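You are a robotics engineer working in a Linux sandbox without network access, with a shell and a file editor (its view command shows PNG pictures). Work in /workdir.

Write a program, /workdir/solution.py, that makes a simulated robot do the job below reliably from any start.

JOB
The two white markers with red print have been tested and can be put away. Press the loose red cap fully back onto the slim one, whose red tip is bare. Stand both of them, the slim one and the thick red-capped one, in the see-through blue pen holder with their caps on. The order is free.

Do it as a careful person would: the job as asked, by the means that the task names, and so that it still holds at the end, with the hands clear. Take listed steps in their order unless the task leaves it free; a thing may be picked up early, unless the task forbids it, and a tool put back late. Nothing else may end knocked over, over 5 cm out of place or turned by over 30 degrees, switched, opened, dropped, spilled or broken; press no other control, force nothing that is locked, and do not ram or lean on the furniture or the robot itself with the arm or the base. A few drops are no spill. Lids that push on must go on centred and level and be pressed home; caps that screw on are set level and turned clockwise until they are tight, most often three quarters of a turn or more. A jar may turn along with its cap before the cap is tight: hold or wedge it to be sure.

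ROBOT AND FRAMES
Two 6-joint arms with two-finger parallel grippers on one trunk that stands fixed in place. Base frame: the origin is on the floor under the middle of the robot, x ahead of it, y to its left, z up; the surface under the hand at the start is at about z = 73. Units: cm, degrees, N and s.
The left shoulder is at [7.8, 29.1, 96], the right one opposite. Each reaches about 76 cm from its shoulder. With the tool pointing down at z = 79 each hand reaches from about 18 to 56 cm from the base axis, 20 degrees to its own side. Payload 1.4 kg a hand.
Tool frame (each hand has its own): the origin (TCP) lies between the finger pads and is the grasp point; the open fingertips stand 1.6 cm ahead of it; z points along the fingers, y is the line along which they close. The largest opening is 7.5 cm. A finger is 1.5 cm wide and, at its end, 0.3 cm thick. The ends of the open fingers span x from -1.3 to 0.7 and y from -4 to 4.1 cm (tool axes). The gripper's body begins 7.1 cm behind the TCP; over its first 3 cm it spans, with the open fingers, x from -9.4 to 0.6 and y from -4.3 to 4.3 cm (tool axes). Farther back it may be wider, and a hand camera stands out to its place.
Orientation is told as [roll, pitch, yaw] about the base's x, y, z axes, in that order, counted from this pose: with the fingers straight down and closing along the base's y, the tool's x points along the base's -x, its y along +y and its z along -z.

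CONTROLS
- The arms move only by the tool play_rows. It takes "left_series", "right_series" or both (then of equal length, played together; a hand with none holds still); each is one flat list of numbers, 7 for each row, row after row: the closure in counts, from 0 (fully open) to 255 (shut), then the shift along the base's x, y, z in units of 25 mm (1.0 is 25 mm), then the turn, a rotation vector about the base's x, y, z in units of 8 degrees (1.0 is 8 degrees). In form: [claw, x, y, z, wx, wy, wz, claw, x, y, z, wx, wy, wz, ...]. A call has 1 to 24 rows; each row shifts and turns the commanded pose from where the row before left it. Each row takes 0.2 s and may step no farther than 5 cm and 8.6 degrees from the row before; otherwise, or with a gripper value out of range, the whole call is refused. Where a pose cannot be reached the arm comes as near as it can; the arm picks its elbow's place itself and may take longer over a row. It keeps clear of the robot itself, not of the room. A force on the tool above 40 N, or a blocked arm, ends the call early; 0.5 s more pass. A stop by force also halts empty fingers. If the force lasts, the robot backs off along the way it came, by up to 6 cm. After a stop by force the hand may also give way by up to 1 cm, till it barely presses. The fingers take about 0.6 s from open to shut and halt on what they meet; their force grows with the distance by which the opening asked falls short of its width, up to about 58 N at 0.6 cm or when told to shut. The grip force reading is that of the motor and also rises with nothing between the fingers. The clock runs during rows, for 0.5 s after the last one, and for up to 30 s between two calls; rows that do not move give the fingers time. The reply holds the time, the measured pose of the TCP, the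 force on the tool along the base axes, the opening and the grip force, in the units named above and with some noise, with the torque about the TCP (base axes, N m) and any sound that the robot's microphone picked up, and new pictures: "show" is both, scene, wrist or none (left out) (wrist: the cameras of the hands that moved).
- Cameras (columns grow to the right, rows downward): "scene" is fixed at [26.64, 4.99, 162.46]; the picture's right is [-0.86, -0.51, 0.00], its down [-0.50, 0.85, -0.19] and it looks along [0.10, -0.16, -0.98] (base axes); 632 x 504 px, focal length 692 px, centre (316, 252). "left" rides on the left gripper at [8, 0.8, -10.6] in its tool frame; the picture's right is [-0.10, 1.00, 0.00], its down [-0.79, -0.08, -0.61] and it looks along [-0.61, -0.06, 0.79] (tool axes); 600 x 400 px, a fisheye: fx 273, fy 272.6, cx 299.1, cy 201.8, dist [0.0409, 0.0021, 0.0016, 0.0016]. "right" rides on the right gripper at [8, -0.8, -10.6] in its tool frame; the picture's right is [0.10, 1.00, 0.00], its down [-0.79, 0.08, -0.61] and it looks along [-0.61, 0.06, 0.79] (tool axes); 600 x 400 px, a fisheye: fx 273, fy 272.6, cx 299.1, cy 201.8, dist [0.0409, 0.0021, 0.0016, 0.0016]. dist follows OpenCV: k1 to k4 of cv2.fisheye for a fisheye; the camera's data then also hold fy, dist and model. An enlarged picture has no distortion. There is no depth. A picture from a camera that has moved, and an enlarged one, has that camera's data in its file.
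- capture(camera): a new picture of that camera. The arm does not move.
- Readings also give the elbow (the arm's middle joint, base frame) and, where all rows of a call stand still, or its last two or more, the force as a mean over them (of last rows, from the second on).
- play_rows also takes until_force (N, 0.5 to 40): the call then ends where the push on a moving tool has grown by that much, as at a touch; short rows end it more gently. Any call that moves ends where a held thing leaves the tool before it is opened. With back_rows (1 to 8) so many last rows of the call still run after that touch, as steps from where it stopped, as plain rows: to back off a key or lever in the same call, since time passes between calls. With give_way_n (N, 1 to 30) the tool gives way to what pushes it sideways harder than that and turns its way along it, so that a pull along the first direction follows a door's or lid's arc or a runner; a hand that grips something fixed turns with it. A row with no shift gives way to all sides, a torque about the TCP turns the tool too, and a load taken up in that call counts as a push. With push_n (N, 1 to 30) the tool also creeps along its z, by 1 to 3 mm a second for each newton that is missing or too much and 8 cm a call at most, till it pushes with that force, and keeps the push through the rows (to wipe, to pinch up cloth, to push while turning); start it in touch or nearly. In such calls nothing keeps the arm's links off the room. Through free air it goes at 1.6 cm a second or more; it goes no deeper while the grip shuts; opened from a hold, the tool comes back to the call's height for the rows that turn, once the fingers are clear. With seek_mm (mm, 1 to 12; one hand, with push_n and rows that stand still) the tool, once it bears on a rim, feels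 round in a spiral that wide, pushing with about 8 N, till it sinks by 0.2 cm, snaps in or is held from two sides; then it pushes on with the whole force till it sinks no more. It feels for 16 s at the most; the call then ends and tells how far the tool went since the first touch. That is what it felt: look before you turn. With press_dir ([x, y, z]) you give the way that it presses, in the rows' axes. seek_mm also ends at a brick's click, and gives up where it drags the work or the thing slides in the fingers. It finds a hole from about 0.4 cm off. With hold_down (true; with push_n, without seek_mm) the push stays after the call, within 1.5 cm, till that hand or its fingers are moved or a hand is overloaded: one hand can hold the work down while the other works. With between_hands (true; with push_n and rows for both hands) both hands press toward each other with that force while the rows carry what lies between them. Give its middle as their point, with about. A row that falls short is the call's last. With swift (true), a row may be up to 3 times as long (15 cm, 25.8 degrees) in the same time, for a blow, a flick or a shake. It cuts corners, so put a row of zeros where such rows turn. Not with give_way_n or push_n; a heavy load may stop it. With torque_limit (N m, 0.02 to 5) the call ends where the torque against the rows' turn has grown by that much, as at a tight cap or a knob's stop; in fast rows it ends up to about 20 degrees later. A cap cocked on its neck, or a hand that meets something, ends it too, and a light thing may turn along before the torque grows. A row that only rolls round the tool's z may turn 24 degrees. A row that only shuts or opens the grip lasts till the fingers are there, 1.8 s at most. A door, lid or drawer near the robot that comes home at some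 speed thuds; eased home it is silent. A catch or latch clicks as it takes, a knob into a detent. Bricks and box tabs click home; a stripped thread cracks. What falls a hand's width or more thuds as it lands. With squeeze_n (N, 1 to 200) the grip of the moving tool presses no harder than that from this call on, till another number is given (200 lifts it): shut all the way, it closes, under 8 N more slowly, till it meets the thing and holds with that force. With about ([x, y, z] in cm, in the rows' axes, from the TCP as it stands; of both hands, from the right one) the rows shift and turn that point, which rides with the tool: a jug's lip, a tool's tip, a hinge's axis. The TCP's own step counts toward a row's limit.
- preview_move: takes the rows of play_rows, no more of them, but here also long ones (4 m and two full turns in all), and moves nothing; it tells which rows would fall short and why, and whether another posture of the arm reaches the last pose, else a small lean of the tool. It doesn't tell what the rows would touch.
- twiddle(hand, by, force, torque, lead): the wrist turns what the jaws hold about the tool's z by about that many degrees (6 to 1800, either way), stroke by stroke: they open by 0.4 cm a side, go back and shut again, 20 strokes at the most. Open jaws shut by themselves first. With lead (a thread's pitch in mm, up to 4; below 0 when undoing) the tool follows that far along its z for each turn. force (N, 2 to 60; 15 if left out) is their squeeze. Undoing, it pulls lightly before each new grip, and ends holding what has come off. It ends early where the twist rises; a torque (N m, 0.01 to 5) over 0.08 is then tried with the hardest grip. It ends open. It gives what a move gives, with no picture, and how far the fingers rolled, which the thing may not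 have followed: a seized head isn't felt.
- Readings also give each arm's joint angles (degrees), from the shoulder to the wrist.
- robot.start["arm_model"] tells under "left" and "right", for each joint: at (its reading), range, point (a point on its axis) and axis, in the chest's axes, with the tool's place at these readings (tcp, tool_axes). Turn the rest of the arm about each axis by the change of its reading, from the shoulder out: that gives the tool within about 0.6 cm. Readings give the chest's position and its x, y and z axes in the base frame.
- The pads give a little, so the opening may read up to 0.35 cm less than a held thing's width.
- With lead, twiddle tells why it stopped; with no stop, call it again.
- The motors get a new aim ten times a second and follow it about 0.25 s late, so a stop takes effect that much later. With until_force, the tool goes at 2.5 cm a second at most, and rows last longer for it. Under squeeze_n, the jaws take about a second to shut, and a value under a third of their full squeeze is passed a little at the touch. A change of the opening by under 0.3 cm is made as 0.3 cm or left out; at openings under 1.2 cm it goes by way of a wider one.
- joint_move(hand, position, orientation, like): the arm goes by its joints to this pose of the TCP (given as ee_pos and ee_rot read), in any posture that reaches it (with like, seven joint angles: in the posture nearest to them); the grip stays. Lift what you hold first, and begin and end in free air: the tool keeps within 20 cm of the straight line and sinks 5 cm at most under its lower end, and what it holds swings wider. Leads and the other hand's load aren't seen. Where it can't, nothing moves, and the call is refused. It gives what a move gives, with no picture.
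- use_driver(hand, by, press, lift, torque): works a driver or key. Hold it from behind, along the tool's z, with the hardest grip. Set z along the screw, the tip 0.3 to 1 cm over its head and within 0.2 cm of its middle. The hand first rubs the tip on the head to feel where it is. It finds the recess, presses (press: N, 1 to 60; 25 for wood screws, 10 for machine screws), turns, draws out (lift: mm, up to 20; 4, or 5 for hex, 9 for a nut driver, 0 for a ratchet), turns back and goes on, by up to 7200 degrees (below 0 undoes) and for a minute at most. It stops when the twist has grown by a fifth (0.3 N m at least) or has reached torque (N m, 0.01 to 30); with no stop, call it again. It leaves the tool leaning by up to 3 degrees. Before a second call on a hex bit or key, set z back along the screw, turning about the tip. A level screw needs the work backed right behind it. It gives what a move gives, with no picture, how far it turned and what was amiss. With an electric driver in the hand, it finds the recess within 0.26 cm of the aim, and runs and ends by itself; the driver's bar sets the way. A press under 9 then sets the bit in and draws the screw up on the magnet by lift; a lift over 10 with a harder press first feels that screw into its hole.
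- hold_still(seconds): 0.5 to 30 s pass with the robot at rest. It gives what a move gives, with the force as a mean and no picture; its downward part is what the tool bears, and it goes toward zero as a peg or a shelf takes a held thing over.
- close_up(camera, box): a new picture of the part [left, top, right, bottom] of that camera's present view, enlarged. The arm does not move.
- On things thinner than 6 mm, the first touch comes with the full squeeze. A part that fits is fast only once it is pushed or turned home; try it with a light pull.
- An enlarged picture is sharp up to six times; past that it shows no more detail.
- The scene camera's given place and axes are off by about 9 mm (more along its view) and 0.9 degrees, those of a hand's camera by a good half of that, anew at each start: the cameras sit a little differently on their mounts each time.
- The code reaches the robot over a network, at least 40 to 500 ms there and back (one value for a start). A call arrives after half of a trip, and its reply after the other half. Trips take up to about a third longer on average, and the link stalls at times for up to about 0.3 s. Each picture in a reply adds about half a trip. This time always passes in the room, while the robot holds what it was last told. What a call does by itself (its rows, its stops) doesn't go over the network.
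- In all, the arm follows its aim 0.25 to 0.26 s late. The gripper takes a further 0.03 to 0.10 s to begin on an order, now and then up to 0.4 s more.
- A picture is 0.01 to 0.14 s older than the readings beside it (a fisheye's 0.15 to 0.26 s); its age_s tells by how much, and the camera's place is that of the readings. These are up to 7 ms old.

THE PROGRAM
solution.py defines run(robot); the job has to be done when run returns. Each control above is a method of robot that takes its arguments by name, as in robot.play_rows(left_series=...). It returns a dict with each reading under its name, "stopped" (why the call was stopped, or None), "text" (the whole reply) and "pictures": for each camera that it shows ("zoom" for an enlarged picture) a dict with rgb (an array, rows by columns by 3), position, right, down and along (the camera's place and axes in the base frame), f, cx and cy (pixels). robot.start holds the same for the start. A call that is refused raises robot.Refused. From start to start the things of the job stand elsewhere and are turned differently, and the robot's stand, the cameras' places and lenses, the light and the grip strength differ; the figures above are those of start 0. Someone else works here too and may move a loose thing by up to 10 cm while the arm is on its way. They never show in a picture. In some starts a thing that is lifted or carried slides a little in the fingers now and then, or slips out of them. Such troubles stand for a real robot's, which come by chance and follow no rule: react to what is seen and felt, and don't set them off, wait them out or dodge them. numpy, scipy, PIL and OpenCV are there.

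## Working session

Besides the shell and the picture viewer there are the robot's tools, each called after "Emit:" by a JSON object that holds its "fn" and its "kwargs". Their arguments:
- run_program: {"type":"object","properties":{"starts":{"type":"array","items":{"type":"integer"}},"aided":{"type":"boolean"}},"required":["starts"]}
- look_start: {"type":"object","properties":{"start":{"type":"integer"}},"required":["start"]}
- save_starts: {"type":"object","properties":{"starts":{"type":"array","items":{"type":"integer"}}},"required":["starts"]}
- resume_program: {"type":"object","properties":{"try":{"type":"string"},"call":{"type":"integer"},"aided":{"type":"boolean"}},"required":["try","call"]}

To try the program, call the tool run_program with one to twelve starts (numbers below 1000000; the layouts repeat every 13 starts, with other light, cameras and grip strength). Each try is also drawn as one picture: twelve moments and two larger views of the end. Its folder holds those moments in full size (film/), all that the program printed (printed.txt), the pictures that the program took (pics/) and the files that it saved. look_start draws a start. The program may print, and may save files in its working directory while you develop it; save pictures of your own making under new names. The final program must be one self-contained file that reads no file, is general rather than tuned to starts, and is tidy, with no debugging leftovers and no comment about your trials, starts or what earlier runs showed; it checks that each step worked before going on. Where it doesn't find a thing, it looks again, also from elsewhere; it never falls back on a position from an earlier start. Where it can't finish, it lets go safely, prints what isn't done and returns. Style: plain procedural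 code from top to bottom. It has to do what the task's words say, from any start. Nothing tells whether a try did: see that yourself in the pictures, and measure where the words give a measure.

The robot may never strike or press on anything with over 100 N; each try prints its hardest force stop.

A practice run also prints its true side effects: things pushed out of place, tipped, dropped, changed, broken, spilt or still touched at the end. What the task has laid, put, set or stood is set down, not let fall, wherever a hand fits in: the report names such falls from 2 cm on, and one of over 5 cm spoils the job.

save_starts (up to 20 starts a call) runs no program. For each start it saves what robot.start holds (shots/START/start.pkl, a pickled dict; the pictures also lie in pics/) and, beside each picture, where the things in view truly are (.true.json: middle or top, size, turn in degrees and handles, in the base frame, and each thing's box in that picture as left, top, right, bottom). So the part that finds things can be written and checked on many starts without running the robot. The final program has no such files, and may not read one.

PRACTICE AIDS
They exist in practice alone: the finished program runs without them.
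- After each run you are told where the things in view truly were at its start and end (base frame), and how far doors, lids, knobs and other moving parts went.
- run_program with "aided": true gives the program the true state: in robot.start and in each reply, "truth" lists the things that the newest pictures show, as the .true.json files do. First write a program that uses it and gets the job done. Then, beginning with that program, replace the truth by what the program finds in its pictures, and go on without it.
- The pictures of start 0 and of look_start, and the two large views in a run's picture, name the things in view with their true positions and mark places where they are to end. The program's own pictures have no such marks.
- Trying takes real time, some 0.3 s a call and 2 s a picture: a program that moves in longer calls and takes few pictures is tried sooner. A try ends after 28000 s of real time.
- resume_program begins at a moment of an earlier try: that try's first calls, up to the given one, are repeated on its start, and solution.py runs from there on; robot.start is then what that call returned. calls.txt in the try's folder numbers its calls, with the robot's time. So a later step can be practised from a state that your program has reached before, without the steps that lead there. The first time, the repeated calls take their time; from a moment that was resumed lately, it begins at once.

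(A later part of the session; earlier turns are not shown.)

```bash
cd /workdir && cat src/b_vision.py
```

```text
# ---------------------------------------------------------------- pictures

def camera_axes(view):
    return np.array([view["right"], view["down"], view["along"]], float)


def project(view, points):
    c = (np.asarray(points, float) - view["position"]) @ camera_axes(view).T
    x, y, z = c[..., 0], c[..., 1], c[..., 2]
    if view.get("model") == "fisheye":
        r = np.hypot(x, y) + 1e-9
        t = np.arctan2(r, z)
        k, t2 = view["dist"], t * t
        scale = t * (1 + t2 * (k[0] + t2 * (k[1] + t2 * (k[2] + t2 * k[3])))) / r
    else:
        scale = 1 / np.maximum(z, 1e-3)
    return np.stack([view["cx"] + view["f"] * scale * x, view["cy"] + view.get("fy", view["f"]) * scale * y], -1)


def on_plane(view, pixel, height):
    """Where the ray through a pixel meets the level plane at that height; None if it does not."""
    x, y = (pixel[0] - view["cx"]) / view["f"], (pixel[1] - view["cy"]) / view.get("fy", view["f"])
    ray = np.array([x, y, 1.0])
    if view.get("model") == "fisheye":
        r = np.hypot(x, y) + 1e-9
        t = r
        for _ in range(5):
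            t = r / np.polyval([*view["dist"][::-1], 1], t * t)
        ray = np.array([x / r * np.sin(t), y / r * np.sin(t), np.cos(t)])
    ray = unit(ray @ camera_axes(view))
    if ray[2] > -0.2:
        return None
    return view["position"] + ray * (height - view["position"][2]) / ray[2]


def in_picture(view, points, border=0):
    pixels = project(view, points)
    size = np.array(view["rgb"].shape[1::-1])
    return np.all((pixels >= border) & (pixels <= size - 1 - border), -1)


def make_view(picture):
    """A picture with its maps: kind (red, pale, either), tone (brightness, two hues), blue, its sheen, and wood."""
    view = dict(picture, position=np.array(picture["position"], float), blurred={})
    r, g, b = cv2.split(cv2.GaussianBlur(picture["rgb"].astype(np.float32), (0, 0), 0.6))
    wood = (b < 0.6 * g) & (r > 0.95 * g) & (r < 1.75 * g) & (r > 25)
    level = float(np.median(r[wood])) if wood.mean() > 0.03 else 90.0
    red = ramp((r - g - 0.6 * np.maximum(g - b, 0) - 1.8 * np.maximum(b - g, 0)) / (r + 12), 0.12, 0.34)
    pale = ramp(np.minimum(b, r * 1.25) / (np.maximum(r, b / 1.25) + 5), 0.45, 0.75) * ramp(g / level, 0.35, 0.7)
    pale *= (1 - red) * ramp(r / (g + 5), 1.65, 1.35)
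    teal = ramp((b - r) / (b + 25), 0.05, 0.17) * ramp((g - r) / (b + 25), 0.02, 0.1) * ramp(g / (b + 1), 0.55, 0.68)
    view["kind"] = np.dstack([red, pale, np.minimum(red + pale, 1)])
    view["tone"] = np.dstack([np.log(r + g + 25), 1.5 * np.log((b + 20) / (g + 20)), 1.5 * np.log((r + 20) / (g + 20))])
    view["blue"] = teal
    view["sheen"] = np.log(15 + np.minimum(np.minimum(b, 1.4 * g), 0.6 * b + 3 * np.maximum(b - r, 0)))
    view["wood"] = wood.astype(np.float32)
    view["level"] = level
    return view


def pixel_size(view, point):
    """Centimetres to a pixel at that point."""
    offset = point - view["position"]
    if view.get("model") == "fisheye":
        return np.linalg.norm(offset) / view["f"]
    return abs(offset @ view["along"]) / view["f"]


def sample(view, maps, points, blur):
    """The values of these maps at points in space, blurred by so many pixels."""
    step = int(np.clip(np.round(2 * np.log2(max(blur, 0.1))), -2, 9))
    pixels = project(view, points).astype(np.float32)
    values = []
    for name in maps:
        if (name, step) not in view["blurred"]:
            view["blurred"][name, step] = cv2.GaussianBlur(view[name].astype(np.float32), (0, 0), 2 ** (step / 2))
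        values.append(cv2.remap(view["blurred"][name, step], pixels[..., 0], pixels[..., 1], cv2.INTER_LINEAR,
                                borderMode=cv2.BORDER_REPLICATE))
    return values


def level_grid(xs, ys, height):
    x, y = np.meshgrid(xs, ys, indexing="ij")
    return np.dstack([x, y, np.full(x.shape, height)])


def optimise(score, spread, bands, first, prior=0.004):
    """Maximise score(offsets, band) by narrowing a cloud of guesses, band by band."""
    rng = np.random.default_rng(0)
    spread = np.asarray(spread, float)
    n = len(spread)
    mean, root = np.zeros(n), np.eye(n)
    for i, band in enumerate(bands):
        for j in range(7 if i < len(bands) - 1 else 11):
            z = mean + rng.standard_normal((first if i + j == 0 else 220, n)) @ root.T
            z[0] = mean
            best = z[np.argsort(prior * np.sum(z * z, 1) - score(z * spread, band))[:24]]
            offsets = best - (mean if i + j else best[:6].mean(0))
            covariance = offsets.T @ offsets / len(best)
            if i + j:
                covariance = 0.75 * covariance + 0.25 * root @ root.T
            mean, root = best[:12 if i + j else 6].mean(0), np.linalg.cholesky(covariance + 1e-8 * np.eye(n))
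        root = root * 1.5
    return mean * spread, float(score(mean[None] * spread, bands[-1])[0])


def mount_error(view, pose):
    """How far a hand's camera sits from its given place, in the tool frame, by where it sees the dark open fingers."""
    edge = np.concatenate([a + (b - a) * (np.arange(8)[:, None] + 0.5) / 8 for a, b in zip(FINGER, FINGER[1:])])
    ways, mirror = np.repeat(np.diff(FINGER, axis=0), 8, 0), np.array([1, -1, 1])
    points = pose[0] + np.r_[edge, edge * mirror] @ pose[1].T
    outward = unit(np.cross(points - view["position"], np.r_[ways, -ways * mirror] @ pose[1].T))
    pixel = pixel_size(view, pose[0])

    def contrast(x, band):
        shifted = points - (x @ pose[1].T)[:, None]
        outer, inner = (sample(view, ["rgb"], shifted + side * band * outward, 0.5 * band / pixel)[0].sum(-1) for side in (1, -1))
        return np.mean((outer - inner) / (outer + inner + 30), 1)

    error, score = optimise(contrast, [0.4] * 3, [0.4, 0.2, 0.1, 0.06], 800, 0.001)
    debug("mount", error, score)
    return error if score > 0.25 else np.zeros(3)


# ---------------------------------------------------------------- markers and the cap in a picture

def outline(name, spacing):
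    """Probes on a shape's outline: s, radius, sideways part, part along the axis, colour, is a seam, weight."""
    pieces = SHAPES[name]
    probes = []
    for s0, s1, r0, r1, colour in pieces:
        n = max(1, int(round((s1 - s0) / spacing)))
        weight = (s1 - s0) / n * (2 if r0 < 0.2 else 1)
        for t in (np.arange(n) + 0.5) / n:
            probes += [(s0 + t * (s1 - s0), r0 + t * (r1 - r0), side, 0, colour, 0, weight) for side in (-1, 1)]
    rims = [(0.0, pieces[0][2], -1, pieces[0][4], 0), (pieces[-1][1], pieces[-1][3], 1, pieces[-1][4], 0)]
    if len(pieces) > 1:
        rims.append((pieces[-1][0], pieces[-1][2], -1, RED, 1))
    for s, radius, way, colour, seam in rims:
        for a in np.radians([-40, -15, 15, 40]):
            probes.append((s, radius, np.sin(a), way * np.cos(a), colour, seam, 0.35 if radius < 0.2 or name == "cap" else 0.7))
    return np.array(probes)


def outline_points(view, probes, feet, axes):
    """For each guess and each probe: the point on the outline as this camera sees it, and the way out there."""
    s, radius, side, end, _, seam = (probes[:, i][None, :, None] for i in range(6))
    axes = axes[:, None]
    centres = feet[:, None] + axes * s
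    rays = unit(centres - view["position"])
    sideways = unit(np.cross(axes, rays))
    away = np.where((seam > 0) | (end * np.sum(axes * rays, -1, keepdims=True) > 0), 1, -1)
    points = centres + radius * (side * sideways + np.abs(end) * away * np.cross(axes, sideways))
    flat = np.where(end == 0, 1, np.abs(np.sum(axes * rays, -1, keepdims=True)))
    return points, unit(flat * side * sideways + end * np.cross(rays, sideways))


def outline_scores(view, probes, feet, axes, band):
    """For each guess and each probe: is there an edge, with the thing's colour on its inner side?"""
    points, normals = outline_points(view, probes, feet, axes)
    pixel = pixel_size(view, points[0].mean(0))
    band = max(band, 1.2 * pixel)
    depth = np.minimum(band, np.maximum(probes[:, 1], 0.3 * np.abs(probes[:, 3])))[:, None]
    inner, inner_tone = sample(view, ("kind", "tone"), points - normals * depth, 0.5 * band / pixel)
    outer, outer_tone = sample(view, ("kind", "tone"), points + normals * band, 0.5 * band / pixel)
    index, colour = np.arange(len(probes)), probes[:, 4].astype(int)
    inner, outer = inner[:, index, colour], outer[:, index, colour]
    step = np.maximum(np.linalg.norm(inner_tone - outer_tone, axis=-1) - 0.08, 0)
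    edge = step / (step + 0.25) * np.where(colour == RED, 0.7 * inner, 0.35 + 0.55 * inner)
    return edge + (1 - edge) * np.maximum(inner - outer, 0)


def snap_to_edges(view, probes, placed, x, spread):
    """Refine the offsets x by least squares on the picture's nearest edges, with the spread as what was known before."""
    for _ in range(3):
        nudged = x + np.r_[np.zeros((1, len(x))), np.diag(0.01 * spread)]
        points, normals = outline_points(view, probes, *placed(nudged))
        pixel = pixel_size(view, points[0].mean(0))
        reach = max(0.13, 3 * pixel)
        steps = np.linspace(-reach, reach, 25)
        profile = sample(view, ["rgb"], points[0][:, None] + normals[0][:, None] * steps[:, None], 0.012 / pixel + 0.5)[0]
        slope = np.linalg.norm(np.gradient(profile, axis=1), axis=-1) * np.cos(steps / reach)
        peak = np.maximum(slope - 0.65 * slope.max(1, keepdims=True), 0) + 1e-9
        misses = peak @ steps / peak.sum(1)
        trust = probes[:, 6] / probes[:, 6].sum() * outline_scores(view, probes, *placed(x[None]), 0.12)[0]
        # The last unknown is by how much all edges seem to lie too far out.
        slopes = np.c_[100 * np.sum((points[1:] - points[0]) * normals[0], -1).T, np.full(len(probes), 0.012)]
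        before, step, noise = np.r_[x / (spread + 1e-9), 0], np.zeros(len(x) + 1), 0.015 + 0.4 * pixel
        for _ in range(5):
            weights = 12 * trust / (noise ** 2 + 0.5 * (misses - slopes @ step) ** 2)
            step = np.linalg.solve(slopes.T * weights @ slopes + np.eye(len(step)), slopes.T * weights @ misses - before)
        x = x + step[:-1] * spread
    debug_edges(probes, misses - slopes[:, :-1] @ step[:-1], trust)
    return x


def fit_thing(view, guess, shift, swing, bands, normal=None, span=None, pivot=None):
    """Fit a shape to a picture, or only its part within span.

    shift: the spread of its place (cm) along its axis, along normal and square to both;
    swing: the spread of its axis (degrees) in the last two directions, about pivot. normal is level if left out."""
    debug_args(view, guess, shift, swing, bands, normal, span, pivot)
    name, axis = guess["name"], guess["axis"]
    span = span or (0, LENGTH[name])
    probes = outline(name, (span[1] - span[0]) / 26)
    keep = (probes[:, 0] >= span[0]) & (probes[:, 0] <= span[1])
    shown = keep & in_picture(view, guess["foot"] + probes[:, :1] * axis, 3)
    if probes[shown, 6].sum() < 0.4 * probes[keep, 6].sum():
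        return dict(guess, score=0.0)
    probes = probes[shown]
    weights = probes[:, 6] / probes[:, 6].sum()
    pivot = pivot or weights @ probes[:, 0]
    if normal is None:
        normal = [0, 1, 0] if stands(guess) else np.cross(UP, axis)
    directions, spread = frame(axis, normal).T, np.array([*shift, *swing], float)

    def placed(x):
        axes = unit(axis + np.radians(x[:, 3:]) @ directions[1:])
        return along(guess, pivot) + x[:, :3] @ directions - pivot * axes, axes

    def scores(x, band):
        return outline_scores(view, probes, *placed(x), band) @ weights

    x, score = optimise(scores, spread, bands, 1500 if max(shift) < 1 else 4000)
    snapped = snap_to_edges(view, probes, placed, x, spread)[None]
    feet, axes = placed(snapped if scores(snapped, bands[-1])[0] > 0.75 * score else x[None])
    debug_fit(view, [make_thing(name, feet[0], axes[0], score)], name)
    return make_thing(name, feet[0], axes[0], score)


def fit_upright_marker(view, guess):
    """Fit a marker that hangs by its cap: first the red seam, then the white body, which may hardly stand out."""
    seam = SHAPES[guess["name"]][-1][0]
    normal = np.cross(UP, along(guess, seam) - view["position"])
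    cap = fit_thing(view, guess, [1.3, 1.6, 0.0], [1, 0], [0.8, 0.45, 0.25, 0.12], normal, (seam, seam + 1.5))
    guess = dict(guess, foot=along(cap, seam) - seam * guess["axis"])
    marker = fit_thing(view, guess, [0.08, 0.06, 0.6], [3.5, 1], [0.16, 0.12, 0.08], normal, (0, seam + 1.5), seam)
    debug("   seam", cap["score"], "body", marker["score"])
    return dict(marker, score=cap["score"])


def mouth_first(view, cap):
    """The lying cap with its axis from the wider end, its mouth, to the closed one."""
    sideways = unit(np.cross(cap["axis"], middle(cap) - view["position"]))
    radii = np.linspace(0.45, 0.85, 41)
    widths = []
    for stations in (np.linspace(0.1, 0.25, 5), CAP_LENGTH - np.linspace(0.1, 0.25, 5)):
        lines = [along(cap, stations[:, None, None]) + side * sideways * radii[:, None] for side in (-1, 1)]
        slopes = [np.linalg.norm(np.gradient(sample(view, ["tone"], line, 1)[0][..., 1:].mean(0), axis=0), axis=-1) for line in lines]
        widths.append(sum(radii[np.argmax(slope)] for slope in slopes))
    debug("   widths", widths)
    return cap if widths[0] >= widths[1] else dict(cap, foot=along(cap, CAP_LENGTH), axis=-cap["axis"])


def red_spots(view, height):
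    """Places at that height where the picture shows something red, the largest first."""
    _, _, stats, centres = cv2.connectedComponentsWithStats((view["kind"][..., RED] > 0.55).astype(np.uint8))
    spots = []
    for i in 1 + np.argsort(-stats[1:, 4]):
        point = on_plane(view, centres[i], height)
        if point is not None and 12 < point[0] < 75 and abs(point[1]) < 50:
            if stats[i, 4] >= 2 and 0.06 < stats[i, 4] * pixel_size(view, point) ** 2 < 16:
                spots.append(point)
    return spots[:14]


def rough_guesses(view, name, standing):
    """Likely places of a thing on the desk, one for each red spot, the best first."""
    probes = outline(name, 0.7)
    weights = probes[:, 6] / probes[:, 6].sum()
    guesses = []
    for spot in red_spots(view, DESK + (CAP_LENGTH / 2 if standing else RADIUS[name])):
        if standing:
            feet = spot + level_grid(np.linspace(-1, 1, 9), np.linspace(-1, 1, 9), -CAP_LENGTH / 2).reshape(-1, 3)
            axes = np.tile(UP, (len(feet), 1))
        else:
            a, s, d = map(np.ravel, np.meshgrid(np.arange(0, 360, 5.0), np.arange(0.2, LENGTH[name], 0.6), [-0.2, 0.2]))
            axes = heading(a)
            feet = spot - axes * s[:, None] + heading(a + 90) * d[:, None]
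        scores = outline_scores(view, probes, feet, axes, 0.4) @ weights
        best = int(np.argmax(scores))
        guesses.append(make_thing(name, feet[best], axes[best], float(scores[best])))
    distinct = []
    for guess in sorted(guesses, key=lambda g: -g["score"]):
        if all(np.linalg.norm(middle(guess) - middle(other)) > 1.5 for other in distinct):
            distinct.append(guess)
    return distinct


# ---------------------------------------------------------------- the holder and the free desk in a picture

def blue_spots(view):
    """Places where the picture shows much of the holder's blue, the bluest first."""
    grid = level_grid(np.arange(15, 80, 0.5), np.arange(-45, 45, 0.5), RIM - 2)
    blue = sample(view, ["blue"], grid, 0.5)[0] * in_picture(view, grid)
    density = cv2.GaussianBlur(blue, (0, 0), 4)
    peaks = np.argwhere((density == cv2.dilate(density, np.ones((17, 17)))) & (density > 0.05))
    return [grid[i, j] + 2 * UP for i, j in sorted(peaks, key=lambda at: -density[tuple(at)])[:3]]


def cross_marks():
    """Points on the dividers' top edges, from the middle of the holder's rim."""
    spokes = [heading(a) * r for a in SPOKES for r in np.linspace(0.7, 3.8, 8)]
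    return np.array(spokes + [heading(a + side) * SPOKE_LENGTH for a in SPOKES for side in (-8, -5, 5, 8)])


def fit_holder(view, centre, reach, doubt, known_spin=None):
    """The middle of the holder's rim, its turn and its axis, from the thin blue lines of the dividers' top edges.

    doubt: the spread of the camera's tilt (degrees)."""
    debug_args(view, centre, reach, doubt, known_spin)
    pixel, marks = pixel_size(view, centre), cross_marks()
    disc = cv2.getStructuringElement(cv2.MORPH_ELLIPSE, (max(5, int(0.45 / pixel) | 1),) * 2)
    lines = ramp(cv2.morphologyEx(view["sheen"], cv2.MORPH_TOPHAT, disc), 0.02, 0.1) * cv2.dilate(view["blue"], disc)
    view = dict(view, lines=np.pad(lines[1:-1, 1:-1], 1), blurred={})

    def match(points, band):
        return np.tanh(2.5 * np.sqrt(band / 0.05) * sample(view, ["lines"], points, band / pixel)[0]).mean(1)

    offsets = np.arange(-reach, reach, 0.25)
    grid = level_grid(centre[0] + offsets, centre[1] + offsets, RIM).reshape(-1, 3)
    spins = np.arange(0, 90, 4.0) if known_spin is None else known_spin + np.arange(-12, 13, 4.0)
    scores = np.array([match(grid[:, None] + marks[:32] @ turn(UP, spin).T, 0.1) for spin in spins])
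    starts, best = [], None
    for _ in range(3):
        i, j = np.unravel_index(np.argmax(scores), scores.shape)
        starts += [(grid[j], spins[i] + quarter) for quarter in ((0, 90, 180, 270) if known_spin is None else [0])]
        scores[:, np.linalg.norm(grid - grid[j], axis=1) < 0.7] = 0
    for top, spin in starts:
        shifts = np.array([[1, 0, 0], [0, 1, 0], unit(top - view["position"])])

        def score(x, band):
            R = Rotation.from_rotvec(np.radians(x[:, 3:])).as_matrix() @ turn(UP, spin)
            points = (top + x[:, :3] @ shifts)[:, None] + marks @ R.transpose(0, 2, 1)
            return (match(points, band) + sample(view, ["lines"], points, 1.5 * band / pixel)[0].mean(1)) / 1.9

        x, value = optimise(score, [0.2, 0.2, 2, doubt, doubt, 3], [0.2, 0.1, 0.05], 800)
        if best is None or value > best["score"]:
            best = {"top": top + x[:3] @ shifts, "spin": spin + x[5], "score": value,
                    "axis": Rotation.from_rotvec(np.radians([x[3], x[4], 0])).apply(UP)}
    debug_fit(view, [best], "holder")
    return best


def free_desk(view, things):
    """For cells of half a centimetre, the distance to the nearest one that is neither bare desk nor one of these things."""
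    wood = view["wood"].copy()
    for thing in things:
        a, b = project(view, ends(thing)).astype(int).tolist()
        cv2.line(wood, a, b, 1.0, int(3.4 / pixel_size(view, thing["foot"])))
    grid = level_grid(np.arange(0, 80, 0.5), np.arange(-50, 50, 0.5), DESK)
    bare = sample({**view, "wood": wood, "blurred": {}}, ["wood"], grid, 0.4 / pixel_size(view, grid[70, 100]))[0] > 0.5
    return 0.5 * cv2.distanceTransform((bare & in_picture(view, grid)).astype(np.uint8), cv2.DIST_L2, 5)
```

```bash
cd /workdir && cat src/d_look.py src/e_plan.py
```

```text
# ---------------------------------------------------------------- looking

def mounted_view(camera, picture):
    """The view of a new picture, from where its camera truly sits."""
    view = make_view(picture)
    if camera in HANDS:
        view["position"] += hand_pose(camera)[1] @ state["mount"][camera]
    return view


def look(camera):
    reply = state["robot"].capture(camera=camera)
    debug_count(reply)
    return mounted_view(camera, reply["pictures"][camera])


def camera_view(camera, pose=None):
    """A camera's data as it stands now, or with its hand at that pose."""
    view = state["cameras"][camera]
    if camera not in HANDS:
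        return view
    (p, R), (offset, axes) = pose or hand_pose(camera), state["lens"][camera]
    right, down, ahead = axes @ R.T
    return dict(view, position=p + R @ offset, right=right, down=down, along=ahead)


def look_closely(camera, points, margin):
    """An enlarged view of these points, with margin (cm) all round; the plain view if they fill it."""
    view, points = camera_view(camera), np.array(points)
    pixels, size = project(view, points), np.array(view["rgb"].shape[1::-1])
    pad = margin / pixel_size(view, points.mean(0))
    low, high = np.maximum(pixels.min(0) - pad, 0), np.minimum(pixels.max(0) + pad, size)
    if np.min(high - low) < 12 or np.max(high - low) > 330:
        return look(camera)
    reply = state["robot"].close_up(camera=camera, box=[int(v) for v in (*low, *high)])
    debug_count(reply)
    return mounted_view(camera, reply["pictures"]["zoom"])


def viewing_pose(hand, target, bearing, slope, distance):
    """The pose from which the hand's camera sees the target along that bearing, looking down at that slope."""
    def sight(degrees):
        return heading(bearing) * np.cos(np.radians(degrees)) - UP * np.sin(np.radians(degrees))

    offset, axes = state["lens"][hand]
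    ahead, right = sight(slope - 20), heading(bearing + 90)
    R = Rotation.from_matrix(np.array([right, np.cross(ahead, right), ahead]).T @ axes).as_matrix()
    return target - distance * sight(slope) - R @ offset, R


def on_desk(thing, view):
    """The thing slid along the line of sight to where it rests on the desk."""
    name, ray = thing["name"], middle(thing) - view["position"]
    height, axis = (LENGTH[name] / 2, UP) if stands(thing) else (RADIUS[name], unit(across(thing["axis"], UP)))
    centre = view["position"] + ray * (DESK + height - view["position"][2]) / ray[2]
    return make_thing(name, centre - axis * LENGTH[name] / 2, axis, thing["score"])


def is_taken(view, guess):
    """Is the guess's red part just the sight of another thing that is known?"""
    pixel = project(view, along(guess, LENGTH[guess["name"]] - (0.4 if guess["name"] == "bare" else 2.1)))
    known = [ends(thing) for thing in state["things"].values()]
    known += [ends(in_hand(hand)) for hand in HANDS if state["held"][hand]]
    reaches = [1.3] * len(known)
    if state["stored"] and state["holder"]:
        known.append([state["holder"]["top"] - 8 * UP, state["holder"]["top"] + 2 * UP])
        reaches.append(HOLDER_RADIUS)
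    return any(segment_distance(pixel, *project(view, line)) * pixel_size(view, line[1]) < reach
               for line, reach in zip(known, reaches))


def find_thing(camera, view, name):
    """The thing as it lies or stands on the desk; None if this camera does not show it."""
    guesses = rough_guesses(view, name, False) + (rough_guesses(view, name, True) if name == "cap" else [])
    guesses = [guess for guess in guesses if guess["score"] > 0.2 and not is_taken(view, guess)]
    guesses.sort(key=lambda guess: 0.25 * stands(guess) - guess["score"])  # a standing cap's outline also fits into a lying cap
    fits = []
    for guess in guesses[:4]:
        if fits and max(fit["score"] for fit in fits) > SURE:
            break
        close = look_closely(camera, ends(guess), 2.5)
        fit = fit_thing(close, guess, [0.6, 0.5, 0.8], [2 if stands(guess) else 6, 2], [0.4, 0.2, 0.1])
        fits.append(on_desk(mouth_first(close, fit) if name == "cap" and not stands(fit) else fit, close))
        debug("   find", camera, "rough", guess["score"], show(fits[-1]))
    return max((fit for fit in fits if fit["score"] > FOUND), key=lambda fit: fit["score"], default=None)


def find_holder(camera, view):
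    for spot in blue_spots(view):
        close = look_closely(camera, [spot], 9)
        holder = fit_holder(close, spot, 4, 3 if camera in HANDS else 0.7)
        debug("   holder", holder)
        if holder["score"] > FOUND:
            ray = holder["top"] - close["position"]
            return dict(holder, top=holder["top"] + ray * (RIM - holder["top"][2]) / ray[2])
    return None


def lookouts():
    """Poses from which the hands' cameras see the working part of the desk."""
    return [(hand, viewing_pose(hand, np.array([x, y, DESK]), bearing, 60, 32))
            for hand, x, y, bearing in [("right", 46, -12, 20), ("left", 46, 8, -25), ("right", 56, -8, 25), ("left", 54, 18, -10)]]


def survey(names, wanted):
    """Look for the holder and these things with the scene camera; if a wanted one is missing, with the hands' too."""
    for hand in HANDS:
        park(hand)
    state["things"], state["holder"] = {}, None
    for camera, pose in [("scene", None)] + lookouts():
        if pose and not travel(camera, pose):
            continue
        view = look(camera)
        state["holder"] = state["holder"] or find_holder(camera, view)
        for name in names:
            thing = state["things"].get(name) or find_thing(camera, view, name)
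            if thing:
                state["things"][name] = thing
        if pose:
            park(camera)
        else:
            state["free"] = free_desk(view, state["things"].values())
        if state["holder"] and all(name in state["things"] for name in wanted):
            return


def check_grip(hand, sideways=0.07):
    """Measure how the held thing sits in the fingers. False if it is not there."""
    if not state["held"][hand]:
        return False
    pose = hand_pose(hand)
    guess = to_base(state["held"][hand], pose)
    view = look_closely(hand, ends(guess), 2)
    span, depth, swing = ((0, CLIP), 0.1, 1) if guess["name"] == "cap" else (None, 0.2, 2)
    fit = fit_thing(view, guess, [0.6, sideways, depth], [6 * sideways, swing], [0.4, 0.2, 0.1, 0.05], pose[1][:, 1], span)
    debug("   grip", hand, state["held"][hand], "->", to_tool(fit, pose), "gap", finger_gap(hand))
    if fit["score"] > AS_EXPECTED:
        state["held"][hand] = to_tool(fit, pose)
    return fit["score"] > AS_EXPECTED


def offset_by_sights(sights, doubt):
    """How one upright thing is offset from another and how it leans from it, out of two views.

    Each sight (line of sight, offset, lean) counts only across its line. doubt draws the lean toward none."""
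    rows, offsets, leans = [], [], []
    for ray, offset, lean in sights:
        _, upward, sideways = frame(unit(ray), UP).T
        rows += [sideways, 0.3 * upward]
        offsets += [row @ offset for row in rows[-2:]]
        leans.append(sideways @ lean)
    offset = np.linalg.lstsq(np.array(rows), np.array(offsets), rcond=None)[0]
    lean = np.linalg.lstsq(np.r_[rows[::2], doubt * np.eye(3)], np.r_[leans, 0, 0, 0], rcond=None)[0]
    debug("   offset", offset, "resid", np.array(rows) @ offset - offsets, "tilts", np.degrees(leans), "lean", np.degrees(lean))
    return offset, lean


# ---------------------------------------------------------------- choosing grips and places

def grip_at(name, s, slope):
    """A thing in the tool frame, pinched at s, its axis turned by slope from the tool's x toward the wrist."""
    axis = np.array([np.cos(np.radians(slope)), 0.0, -np.sin(np.radians(slope))])
    return make_thing(name, PAD - s * axis, axis)


def placing_pose(held, foot, axis, side):
    """The tool's pose that puts the held thing there, with the fingers closing along side."""
    R = frame(axis, side) @ frame(held["axis"], [0, 1, 0]).T
    return foot - R @ held["foot"], R


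def closing_sides(held, thing):
    """Directions in which the fingers may close on a thing on the desk, each with a cost."""
    if stands(thing):
        return [(0.0, side) for side in heading(np.arange(0, 360, 10.0))]
    level = np.cross(thing["axis"], UP) * np.sign(held["axis"][0])
    return [((roll / 15) ** 2, turn(thing["axis"], roll) @ level) for roll in (0, -9, 9, -17, 17)]


def free_room(points):
    """The least distance from these points to where the desk is not bare."""
    cells = np.clip((2 * np.array(points)[:, :2] + [0, 100]).astype(int), 0, np.array(state["free"].shape) - 1)
    return float(state["free"][cells[:, 0], cells[:, 1]].min(initial=10))


def crowding(spheres, pose):
    """A cost for the hand's low parts coming near other things on the desk."""
    points, radii = placed_spheres(spheres, pose)
    return np.exp(-free_room(points[points[:, 2] - radii < DESK + 2.7]))


def risk(hand, pose, rise, spheres, ignore=None):
    """How cramped the hand is at the pose, and its joints up to `rise` over it; infinite where it cannot be."""
    joints = joint_margin(hand, pose)
    if joints < 2:
        return np.inf
    points, radii = placed_spheres(spheres, pose)
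    margins = np.array([(min(joints, joint_margin(hand, raised(pose, rise))) - 2) / 5,
                        clearance(points, radii, ignore) - 0.2,
                        (np.min((points[:, 2] - radii)[6:]) - DESK - 0.2) / 0.8])
    return float(np.exp(-margins) @ [1, 3, 1]) if margins.min() > 0 else np.inf


def cheapest(options):
    """The option whose first item, its cost, is least; None if none is feasible. After failures the choice varies."""
    return min((option for option in options if option[0] < np.inf), default=None,
               key=lambda option: option[0] + 0.5 * state["failures"] * state["dice"].random())


def best_grasp(thing, grips):
    """Of the grips (cost, hand, thing in the tool frame), the easiest here: cost, hand, grip and closing side."""
    spheres, options = hand_spheres(OPENING), []
    for later, hand, held in grips:
        for extra, side in closing_sides(held, thing):
            pose = placing_pose(held, thing["foot"], thing["axis"], side)
            cost = later + extra + risk(hand, pose, 7, spheres, thing["name"])
            if cost < np.inf:
                options.append((cost + 0.5 * crowding(spheres, pose), hand, held, side))
    return cheapest(options)


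def best_place(hand, grips):
    """Where to put the held thing down so that it can be taken with one of the grips: cost and tool pose."""
    held, spheres, options = state["held"][hand], hand_spheres(OPENING), []
    name, standing = held["name"], held["name"] == "cap" and abs(held["axis"][2]) > 0.5
    for centre in level_grid(np.arange(29, 47, 4.0), np.arange(-18, 19, 4.0), DESK).reshape(-1, 3):
        for axis in [UP] if standing else heading(np.arange(0, 360, 30.0)):
            thing = make_thing(name, centre if standing else centre + RADIUS[name] * UP - axis * LENGTH[name] / 2, axis)
            points = np.linspace(*ends(thing), 6)
            room = min(free_room(points) + 1, clearance(points, np.zeros(6)))
            for extra, side in closing_sides(held, thing)[::2 if standing else 5] * (room > 1):
                pose = placing_pose(held, thing["foot"], axis, side)
                cost = risk(hand, pose, 5, spheres) + 2 * np.exp(1 - room / 1.5) + 2 * crowding(spheres, pose)
                options.append((cost + np.linalg.norm(pose[0] - hand_pose(hand)[0]) / 200, pose, thing))
    ranked = []
    for cost, pose, thing in sorted((o for o in options if o[0] < np.inf), key=lambda option: option[0])[:120]:
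        again = best_grasp(thing, grips)
        ranked.append((cost + (again[0] if again else 5 + angle(thing["axis"], [0, -1, 0]) / 30), pose))
    return cheapest(ranked)


def compartments(holder):
    """Offsets from the holder's axis to the middle of each of its empty compartments."""
    offsets = 2.46 * heading(holder["spin"] + (SPOKES + np.r_[SPOKES[1:], 360]) / 2)
    return [o for o in offsets if all(np.linalg.norm(o - used) > 1.8 for used in state["stored"].values())]


def best_insertion(hand, held):
    """How to stand the held marker in the holder: cost, the compartment's offset and the closing side."""
    spheres, options = hand_spheres(OPENING - 1), []
    inward = heading(-65.0 if hand == "left" else 65.0)  # fingers that point this way leave room for the other hand to watch
    for offset in compartments(state["holder"]):
        foot = state["holder"]["top"] + offset - (RIM - HOLDER_FLOOR) * UP
        for side in heading(np.arange(0, 360, 10.0)):
            pose = placing_pose(held, foot, UP, side)
            cost = risk(hand, pose, 17, spheres)
            if cost < np.inf:
                cost += 0.5 * risk(hand, (pose[0] - 5 * pose[1][:, 2], pose[1]), 4, spheres)
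                cost += 0.6 * (1 - pose[1][:, 2] @ inward) + 0.03 * (2.46 - offset @ pose[1][:, 2]) * (not state["stored"])
                options.append((cost, offset, side))
    return cheapest(options)


def storing_grips(name):
    """Grips by the cap's end that let a hand stand the marker in the holder."""
    grips = [(hand, grip_at(name, 12.2, slope)) for hand in HANDS for slope in (156, 164, 172)]
    plans = [best_insertion(hand, held) for hand, held in grips]
    return [(plan[0], *grip) for plan, grip in zip(plans, grips) if plan]


def standing_grips():
    """The grip that lets the right hand stand the bare marker on the desk, with its neck free."""
    return [(0.0, "right", grip_at("bare", 7.5, 20))]


def capping_grips():
    """Grips from above that let the left hand push the cap on."""
    return [(0.0, "left", grip_at("cap", 2.8, 112)), (0.3, "left", grip_at("cap", 2.8, 118))]


def righting_grips():
    """Slanting grips that let a free hand stand a lying cap on its mouth."""
    return [(0.0, hand, grip_at("cap", 3.4, 144)) for hand in HANDS if not state["held"][hand]]


def best_lookouts(hand, working_pose):
    """Two poses, well apart, from which the hand's camera watches the other hand work over the holder, with their cost."""
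    worker, spheres, choices = other_hand(hand), hand_spheres(7.5), []
    busy = [arm_spheres(worker, raised(working_pose, -drop), hand_spheres(OPENING, state["held"][worker])) for drop in (0, 13)]
    ahead = unit(across(working_pose[1][:, 2], UP))
    for bearing in np.arange(-110, 111, 10.0):
        options = []
        for slope in (30, 38, 46, 54):
            for distance in (26, 30, 34, 40):
                pose = viewing_pose(hand, state["holder"]["top"], bearing, slope, distance)
                cost = risk(hand, pose, 0, spheres)
                if cost < np.inf:
                    room = min(distance_between(arm_spheres(hand, pose, spheres), arm) for arm in busy)
                    cost += np.exp((3 - room) / 1.5) + (heading(bearing) @ ahead) ** 4 + distance / 30 + abs(slope - 42) / 40
                    options.append((cost if room > 3 else np.inf, bearing, pose))
        choices += filter(None, [cheapest(options)])
    return cheapest([(a[0] + b[0] + 0.6 / np.sin(np.radians(a[1] - b[1])) ** 2, a[2], b[2])
                     for a in choices for b in choices if 20 <= a[1] - b[1] <= 120])


def best_capping():
    """Where the right hand stands the marker and how the left brings the cap: cost, spot and both closing sides."""
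    marker, cap = state["held"]["right"], state["held"]["left"]
    spheres, options = hand_spheres(1.2), []
    for spot in level_grid(np.arange(27, 40, 2.0), np.arange(-8, 11, 2.0), DESK).reshape(-1, 3):
        for marker_side in heading(np.arange(18, 31, 4.0)):
            below = placing_pose(marker, spot, UP, marker_side)
            cost = risk("right", below, 4, spheres) + np.exp(1.5 - free_room([spot]))
            cost += 0.5 * np.exp(-free_room([below[0] + below[1] @ [-9.4, 0, -7.1]]) / 2)
            for cap_side in heading(np.arange(-55, -29, 5.0)) if cost < np.inf else []:
                above = placing_pose(cap, spot + SHOULDER * UP, UP, cap_side)
                hands = distance_between(placed_spheres(spheres, below), placed_spheres(spheres, above))
                arms = distance_between(arm_spheres("right", below, spheres[:0]), arm_spheres("left", above, spheres[:0]))
                cramped = 2 * np.exp(-hands) + np.exp((3 - arms) / 1.5)
                options.append((cost + risk("left", above, 8, spheres) + cramped, spot, marker_side, cap_side))
    return cheapest(options)
```

```bash
cd /workdir && cat src/f_job.py src/g_run.py
```

```text
# ---------------------------------------------------------------- taking and putting down

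def pick(hand, held, side):
    """Take a thing off the desk with that grip, guided by the hand's camera."""
    name = held["name"]
    thing = state["things"][name]
    set_opening(hand, OPENING)
    if not travel(hand, raised(placing_pose(held, thing["foot"], thing["axis"], side), 7)):
        return False
    for spread, bands in [(1.3, [0.9, 0.5, 0.25, 0.12]), (0.4, [0.4, 0.2, 0.1, 0.06])]:
        view = look_closely(hand, ends(thing), 2.5 + 2 * spread)
        thing = fit_thing(view, thing, [spread, spread, 0.6] if not stands(thing) else [0.6, spread, spread],
                          [3, 3] if stands(thing) else [2 + 2 * spread, 2], bands)
        debug("   pick", show(thing), "at", hand_pose(hand)[0])
        if thing["score"] < SEEN:
            return False
        pose = placing_pose(held, thing["foot"], thing["axis"], side)
        if not steer(hand, raised(pose, 3 if spread > 1 else 1.5), 1.5):
            return False
    if not settle(hand, raised(pose, 1.5), 0.25, 2):
        return False
    if stands(thing):
        arrived = steer(hand, pose) and settle(hand, pose, 0.2, 2)
        grip(hand, 0 if arrived else OPENING, 20)
    else:
        height = lower(hand, pose, 1.3)
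        debug("   touch", height)
        arrived = height is not None and height < 1.45
    if arrived:
        grip(hand, 0)
    debug("   gap", finger_gap(hand))
    if not arrived or abs(finger_gap(hand) - 2 * RADIUS[name] + 0.1) > 0.35:
        grip(hand, OPENING)
        rise(hand, 5)
        return False
    del state["things"][name]
    state["held"][hand] = held
    rise(hand, 4.5)
    if state["held"][hand] and not check_grip(hand, 0.25):
        set_down(hand, pose)
    return state["held"][hand] is not None


def set_down(hand, pose):
    """From just above the pose, lower the held thing till the desk bears it, let go and rise."""
    steer(hand, raised(pose, 1.8))
    height = lower(hand, pose, 1.5)
    debug("   set down", height)
    relax(hand)
    state["held"][hand] = None
    grip(hand, OPENING)
    rise(hand, 5)


def put_down(hand, grips):
    """Put the held thing on a free part of the desk, if possible where one of the grips can take it."""
    place = best_place(hand, grips)
    debug("put down", place and place[0])
    if place and travel(hand, raised(place[1], 4)):
        set_down(hand, place[1])
    return not state["held"][hand]


def take(name, grips):
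    """Take the thing with one of the grips. Where none can reach it, lay it better for the next attempt."""
    thing = state["things"][name]
    grasp = best_grasp(thing, grips)
    debug("take", name, grasp)
    if grasp:
        return pick(*grasp[1:])
    holds = [(2.6, 100), (2.6, 112)] if stands(thing) else [(LENGTH[name] * part, slope) for part in (0.35, 0.5, 0.65)
                                                           for slope in (-15, 0, 20, 160, 180, 195)]
    grasp = best_grasp(thing, [(0.0, hand, grip_at(name, *hold)) for hand in HANDS if not state["held"][hand] for hold in holds])
    debug("stage", name, grasp)
    if grasp and pick(*grasp[1:]):
        put_down(grasp[1], grips)
    return False


def holding(name):
    """The hand that holds the thing, if any."""
    return next((hand for hand in HANDS if state["held"][hand] and state["held"][hand]["name"] == name), None)


def find_again(wanted, others=()):
    """Survey the desk for all that should lie on it, then for others. True if the holder and the wanted things are known."""
    names = [name for name in ("thick", "slim") if name not in state["stored"] and (name == "thick" or state["capped"])]
    names += [] if state["capped"] else ["bare", "cap"]
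    survey([name for name in (*names, *others) if not holding(name)], [name for name in wanted if not holding(name)])
    debug("SURVEY", state["holder"] and state["holder"]["top"], [show(t) for t in state["things"].values()])
    debug_truth("red ink", "slim permanent marker cap", "pen holder")
    return state["holder"] is not None and all(name in state["things"] or holding(name) for name in wanted)


# ---------------------------------------------------------------- the cap onto the slim marker

def take_marker_and_cap():
    """The cap into the left hand and the bare marker into the right."""
    if not find_again(["bare", "cap"]):
        return False
    if not holding("cap") and not take("cap", capping_grips() if stands(state["things"]["cap"]) else righting_grips()):
        return False
    if holding("cap") == "right" or state["held"]["left"]["axis"][2] > -0.8:
        put_down(holding("cap"), capping_grips())
        return False
    park("left")
    if not holding("bare"):
        take("bare", standing_grips())
    return holding("cap") == "left" and holding("bare") == "right"


def stand_marker(spot, side):
    """Stand the bare marker on its butt, still in the right hand, so that the desk takes the push."""
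    if not (travel("right", raised(placing_pose(state["held"]["right"], spot, UP, side), 4.5)) and check_grip("right")):
        return False
    pose = placing_pose(state["held"]["right"], spot, UP, side)
    height = lower("right", pose, 2) if steer("right", raised(pose, 3)) else None
    debug("stand", height)
    return height is not None and height > -1.8


def bring_cap(side):
    """Bring the cap roughly over the nib, by the left hand's camera. Returns the marker as that camera has it."""
    marker = in_hand("right")
    pose = placing_pose(state["held"]["left"], along(marker, NIB + 3), UP, side)
    beyond = unit(across(-pose[1][:, 0], UP))  # from here the cap does not hide the nib from the camera
    if not (travel("left", (pose[0] + 1.2 * beyond, pose[1])) and check_grip("left")):
        return None
    view = look_closely("left", [along(marker, 8), along(marker, NIB)], 5)
    normal = np.cross(UP, along(marker, NIB) - view["position"])
    marker = fit_thing(view, marker, [0.9, 1.6, 1.6], [4, 2], [0.25, 0.15, 0.08, 0.05], normal, (CLEAR, NIB))
    debug("   nib for left", show(marker), "for right", show(in_hand("right")))
    if marker["score"] < SEEN:
        return None
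    pose = placing_pose(state["held"]["left"], along(marker, NIB + 2.2), UP, side)
    return marker if settle("left", pose, 0.3, 2) else None


def sight_of_cap(camera, marker, cap, mouth, spread):
    """The marker as that hand's camera sees it, and the sight of the cap's mouth from the marker's axis at `mouth`.

    What the camera's own hand holds is well known; the other thing is searched within spread. None if one is not seen."""
    view = look_closely(camera, [along(marker, CLEAR), along(cap, 2.5)], 1 + 2 * spread)
    normal = np.cross(UP, along(marker, mouth) - view["position"])
    own, foreign = ([0.2, 0.15, 0.1], [1.5, 1]), ([spread] * 3, [4, 2])
    bands = [0.25, 0.15, 0.08, 0.04]
    marker_spread = ([0.05, spread / 2, 0.05], [0.2, 0.2]) if mouth < NIB else own if camera == "right" else foreign
    if camera == "left" or mouth > NECK:  # lower down, the cap and the fingers hide the marker from the right camera
        marker = fit_thing(view, marker, *marker_spread, bands, normal, (CLEAR, min(NIB, mouth - 0.6)))
    cap = fit_thing(view, cap, *(own if camera == "left" else foreign), bands, normal, (0, CLIP))
    debug("   sight", camera, show(marker), show(cap))
    if marker["score"] < AS_EXPECTED or cap["score"] < PARTLY_HIDDEN:
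        return None
    point = along(marker, mouth)
    return marker, ((point if camera == "left" else cap["foot"]) - view["position"], cap["foot"] - point, cap["axis"] - marker["axis"])


def thread_cap(marker_for_left):
    """Lead the cap's mouth over the nib, down the cone and onto the neck, sighting it with both cameras at each halt.

    Returns the marker's axis as the left hand has to follow it; None if the cap does not get onto the neck."""
    halts, tolerances = (NIB + 1, NIB - 0.5, NECK + 0.3, NECK - 0.6), (0.25, 0.15, 0.09)
    marker, skew = in_hand("right"), np.zeros(3)  # skew: how far the cap drifts aside for each centimetre that it rises
    mouth, halt, risen = NIB + 2.2, 0, 0.0
    cap = dict(in_hand("left"), foot=along(marker, mouth))
    for i in range(20):
        right = sight_of_cap("right", marker, cap, mouth, 0.3 if i else 0.7)
        left = sight_of_cap("left", marker_for_left, in_hand("left"), mouth, 0.3)
        if not (right and left):
            return None
        marker, marker_for_left, axis = right[0], left[0], right[0]["axis"]
        offset, lean = offset_by_sights([right[1], left[1]], 0.1)
        skew += across(along(marker, mouth) + offset - cap["foot"], axis) * risen / (risen ** 2 + 1.5)
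        cap = make_thing("cap", along(marker, mouth) + offset, axis)
        mouth, miss, way = mouth + offset @ axis, across(offset, axis), unit(axis - skew)
        debug("thread", "halt", halt, "mouth", mouth, "miss", miss, np.linalg.norm(miss), "lean", angle(axis + lean, axis), "way", way)
        debug_truth("red ink slim permanent marker", "slim permanent marker cap")
        if mouth < NECK - 0.3:
            state["held"]["right"] = to_tool(marker, hand_pose("right"))
            return way
        (p, R), pivot = hand_pose("left"), in_hand("left")["foot"]
        if halt < 2:  # lower down, too little of the marker shows to tell how the cap leans from it
            in_line = aligning(axis + lean, axis) @ R
        stuck = halt and mouth > halts[halt] + 0.3 or halt == 3
        centred = not stuck and np.linalg.norm(miss) < tolerances[halt] and np.linalg.norm(turn_vector(in_line @ R.T)) < 3
        onward = centred and mouth < halts[halt] + 0.4
        halt += 1 if onward else -1 if stuck else 0
        pose = pivot + in_line @ R.T @ (p - pivot) - miss + (halts[halt] - mouth) * way, in_line
        if not (lower("left", pose, 0, way) is not None if onward else settle("left", pose, 0.06, 3)):
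            return None
        moved = in_hand("left")["foot"] - pivot
        risen = moved @ axis
        cap["foot"], mouth = cap["foot"] + moved + skew * risen, mouth + risen
    return None


def cap_on_marker():
    """Does the right hand's camera show the cap on the marker that this hand holds?"""
    marker = in_hand("right")
    guess = make_thing("cap", along(marker, SHOULDER + 0.3), marker["axis"])
    view = look_closely("right", [along(marker, 8), along(guess, CAP_LENGTH)], 1)
    normal = np.cross(UP, guess["foot"] - view["position"])
    cap = fit_thing(view, guess, [0.5, 0.1, 0.1], [2, 1], [0.4, 0.2, 0.1, 0.05], normal)
    debug("   seat", show(cap), (cap["foot"] - marker["foot"]) @ marker["axis"])
    return cap["score"] > AS_EXPECTED


def press_cap(way):
    """Push the cap along the marker's axis, harder step by step till it is heard to snap, and ease off again."""
    state["snapped"] = False
    p, R = hand_pose("left")
    if lower("left", (p - 0.7 * way, R), 0, way) is None:
        return False
    start, mouth, drift = hand_pose("left"), in_hand("left")["foot"], np.zeros(3)
    for force in (7, 14, 21, 28):
        offset = start[0] - hand_pose("left")[0]
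        drift += 0.5 * across(offset, way)
        pushed = push("left", (start[0] + drift - way * (offset @ way), start[1]), mouth, -force * way)
        debug("   press", force, hand_pose("left")[0] - start[0], "F", state["reply"]["left_ft_force"], "R", hand_pose("right")[0])
        if not pushed or state["snapped"] and force > 20:
            break
    push("left", (start[0] - way * ((start[0] - hand_pose("left")[0]) @ way) / 2, start[1]), mouth, 0 * way)
    return state["snapped"]


def cap_marker():
    """One attempt to press the cap onto the slim marker and lay that down."""
    if not take_marker_and_cap():
        return False
    plan = best_capping()
    debug("capping", plan)
    if not plan:
        put_down("right", standing_grips())
        return False
    _, spot, marker_side, cap_side = plan
    if not stand_marker(spot, marker_side):
        return False
    debug_save("align", plan=plan)
    marker = bring_cap(cap_side)
    way = marker and thread_cap(marker)
    snapped = way is not None and press_cap(way)
    if snapped:
        state["held"]["left"] = None
        grip("left", OPENING)
    rise("left", 5.5, 1.0)
    state["capped"] = bool(snapped and (not holding("bare") or cap_on_marker()))
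    debug_truth("red ink slim permanent marker", "slim permanent marker cap")
    park("left")
    if state["capped"] and holding("bare"):
        state["held"]["right"]["name"] = "slim"
        put_down("right", storing_grips("slim"))
    return state["capped"]


# ---------------------------------------------------------------- a marker into the holder

def sight_of_holder(hand, offset):
    """The other hand's sight of the carried marker's butt from a compartment's mouth; None if it does not see both."""
    marker, known = in_hand(hand), state["holder"]
    view = look_closely(other_hand(hand), [known["top"], along(marker, 9)], 7)
    holder = fit_holder(view, known["top"], 7, 3, known["spin"])
    seen = fit_upright_marker(view, dict(marker, foot=marker["foot"] + 0.5 * (holder["top"] - known["top"])))
    debug("   watch", holder, show(seen), "own", show(marker))
    debug_truth("red ink", "pen holder")
    if holder["score"] < FOUND or seen["score"] < SEEN or np.linalg.norm(seen["foot"] - holder["top"]) > 12.5:
        return None
    upright = aligning(holder["axis"], UP)
    offset = turn(UP, holder["spin"] - known["spin"]) @ offset
    return upright @ (seen["foot"] - view["position"]), upright @ (seen["foot"] - holder["top"]) - offset, upright @ seen["axis"] - UP


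def enter_holder(hand, offset, side, lookouts):
    """Bring the marker's butt through a compartment's mouth. Returns the tool's pose for the butt at the rim, or None."""
    for _ in range(3):
        sights = [travel(other_hand(hand), pose) and sight_of_holder(hand, offset) for pose in lookouts]
        if not all(sights) or not state["held"][hand]:
            return None
        lookouts = lookouts[::-1]
        miss, lean = offset_by_sights(sights, 0.4)
        butt = in_hand(hand)["foot"]
        if np.linalg.norm((butt - miss - state["holder"]["top"] - offset)[:2]) > 4:
            return None
        held = to_tool(make_thing(state["held"][hand]["name"], butt, UP + lean), hand_pose(hand))
        pose = placing_pose(held, butt - miss, UP, side)
        if not (steer(hand, raised(pose, max(miss[2], 1.5))) and settle(hand, raised(pose, 1.5), 0.25, 2)):
            return None
        sight = state["held"][hand] and sight_of_holder(hand, offset)
        if not sight:
            return None
        expected = to_base(held, hand_pose(hand))["foot"] - to_base(held, pose)["foot"]
        surprise = across(sight[1] - expected, unit(sight[0]))
        debug("enter", "miss", miss, "surprise", surprise)
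        if np.linalg.norm(surprise) < 0.9:
            pose = pose[0] - surprise, pose[1]
            height = lower(hand, pose, 1.8, UP, 0.5)
            debug("   rim", height)
            debug_truth("red ink", "pen holder")
            if height is None or height < -1.5:
                return height and pose
            rise(hand, 2)
    return None


def stand_in_holder(hand, bottom):
    """Lower the marker to the holder's floor, let go and draw back. False if it does not get down."""
    for height in (6.5, 4, 1.5):
        if not steer(hand, raised(bottom, height)) or hand_pose(hand)[0][2] > bottom[0][2] + height + 0.8:
            break
    height = lower(hand, bottom, 1.5)
    debug("   floor", height)
    debug_truth("red ink", "pen holder")
    if state["held"][hand] and hand_pose(hand)[0][2] > bottom[0][2] + 1.8:
        return False
    relax(hand)
    state["held"][hand] = None
    grip(hand, OPENING - 0.8)
    p, R = hand_pose(hand)
    steer(hand, (p - 5 * R[:, 2] + UP, R))
    return True


def seen_in_holder(camera, name):
    """Does the camera show the marker's cap standing out of its compartment?"""
    top = state["holder"]["top"]
    guess = make_thing(name, top + state["stored"][name] - (RIM - HOLDER_FLOOR) * UP, UP)
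    view = look_closely(camera, [top, top + 4 * UP], 7)
    normal = np.cross(UP, top - view["position"])
    fit = fit_thing(view, guess, [1.2, 1.8, 1.0], [8, 5], [0.9, 0.5, 0.25, 0.12], normal, (10.3, LENGTH[name]))
    debug("   in holder", camera, show(fit))
    return fit["score"] > SEEN


def store_marker(name):
    """One attempt to stand a capped marker in the holder."""
    if not find_again([name]):
        return False
    if not holding(name) and not take(name, storing_grips(name)):
        return False
    hand = holding(name)
    watcher = other_hand(hand)
    plan = best_insertion(hand, state["held"][hand])
    debug("insertion", hand, plan)
    if plan:
        _, offset, side = plan
        over = placing_pose(state["held"][hand], state["holder"]["top"] + offset + (7.5 if state["stored"] else 5) * UP, UP, side)
        plan = best_lookouts(watcher, over)
        debug("lookouts", plan and [plan[0], plan[1][0], plan[2][0]])
    if not plan:
        put_down(hand, storing_grips(name))
        return False
    if not (travel(hand, over) and check_grip(hand)):
        return False
    debug_save("insert", plan=plan)
    set_opening(watcher, 7.5)
    at_rim = enter_holder(hand, offset, side, plan[1:])
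    released = at_rim and stand_in_holder(hand, raised(at_rim, HOLDER_FLOOR - RIM))
    if released:
        state["stored"][name] = offset
    elif state["held"][hand]:
        rise(hand, max(0.0, over[0][2] - hand_pose(hand)[0][2]))
    confirmed = released and seen_in_holder(watcher, name)
    park(watcher)
    return confirmed or (released and name not in look_for_strays([name]))


def look_for_strays(names):
    """Which of these markers lie on the desk after all? They no longer count as stored."""
    find_again([], names)
    strays = [name for name in names if name in state["things"]]
    for name in strays:
        del state["stored"][name]
    return strays


# ---------------------------------------------------------------- the job

def begin(robot):
    start = robot.start
    state.clear()
    state.update(robot=robot, reply=start, cameras=start["pictures"], things={}, holder=None, free=None,
                 stored={}, capped=False, snapped=False, failures=0, dice=np.random.default_rng(0),
                 arm={}, aim={}, slack={}, claw={}, mount={}, lens={}, held=dict.fromkeys(HANDS))
    for hand in HANDS:
        picture = start["pictures"][hand]
        p, R = state["aim"][hand] = hand_pose(hand)
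        state["arm"][hand] = make_arm(start, hand)
        state["slack"][hand] = np.array([-SLACK, SLACK]) / 2
        state["claw"][hand] = 0
        state["mount"][hand] = mount_error(make_view(picture), (p, R))
        state["lens"][hand] = R.T @ (picture["position"] - p) + state["mount"][hand], camera_axes(picture) @ R


def attempt(tries, step, *arguments):
    """Try a step till it works, so many times at most."""
    for failures in range(tries):
        state["failures"] = failures
        try:
            if step(*arguments):
                return True
        except state["robot"].Refused as refusal:
            print("A call was refused:", refusal)
        debug("FAILED", step.__name__, arguments)
    return False


def empty_hands():
    """Put down what the hands still hold: on a free part of the desk, else right below."""
    for hand in HANDS:
        if state["held"][hand] and not attempt(3, put_down, hand, []):
            lowest = min(end[2] for end in ends(in_hand(hand)))
            set_down(hand, raised(hand_pose(hand), DESK + 0.5 - lowest))
        park(hand)
    return True


def run(robot):
    begin(robot)
    for _ in range(ROUNDS):
        if "thick" not in state["stored"]:
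            attempt(TRIES, store_marker, "thick")
            attempt(2, empty_hands)
        if not state["capped"] and not attempt(TRIES, cap_marker):
            attempt(2, empty_hands)
        if state["capped"] and "slim" not in state["stored"]:
            attempt(TRIES, store_marker, "slim")
            attempt(2, empty_hands)
        attempt(1, look_for_strays, list(state["stored"]))
        if len(state["stored"]) == 2:
            break
    debug_truth("red ink", "slim permanent marker cap", "pen holder")
    if not state["capped"]:
        print("Not done: the cap is not on the slim marker.")
    for name in ("thick", "slim"):
        if name not in state["stored"]:
            print(f"Not done: the {name} marker does not stand in the holder.")
```

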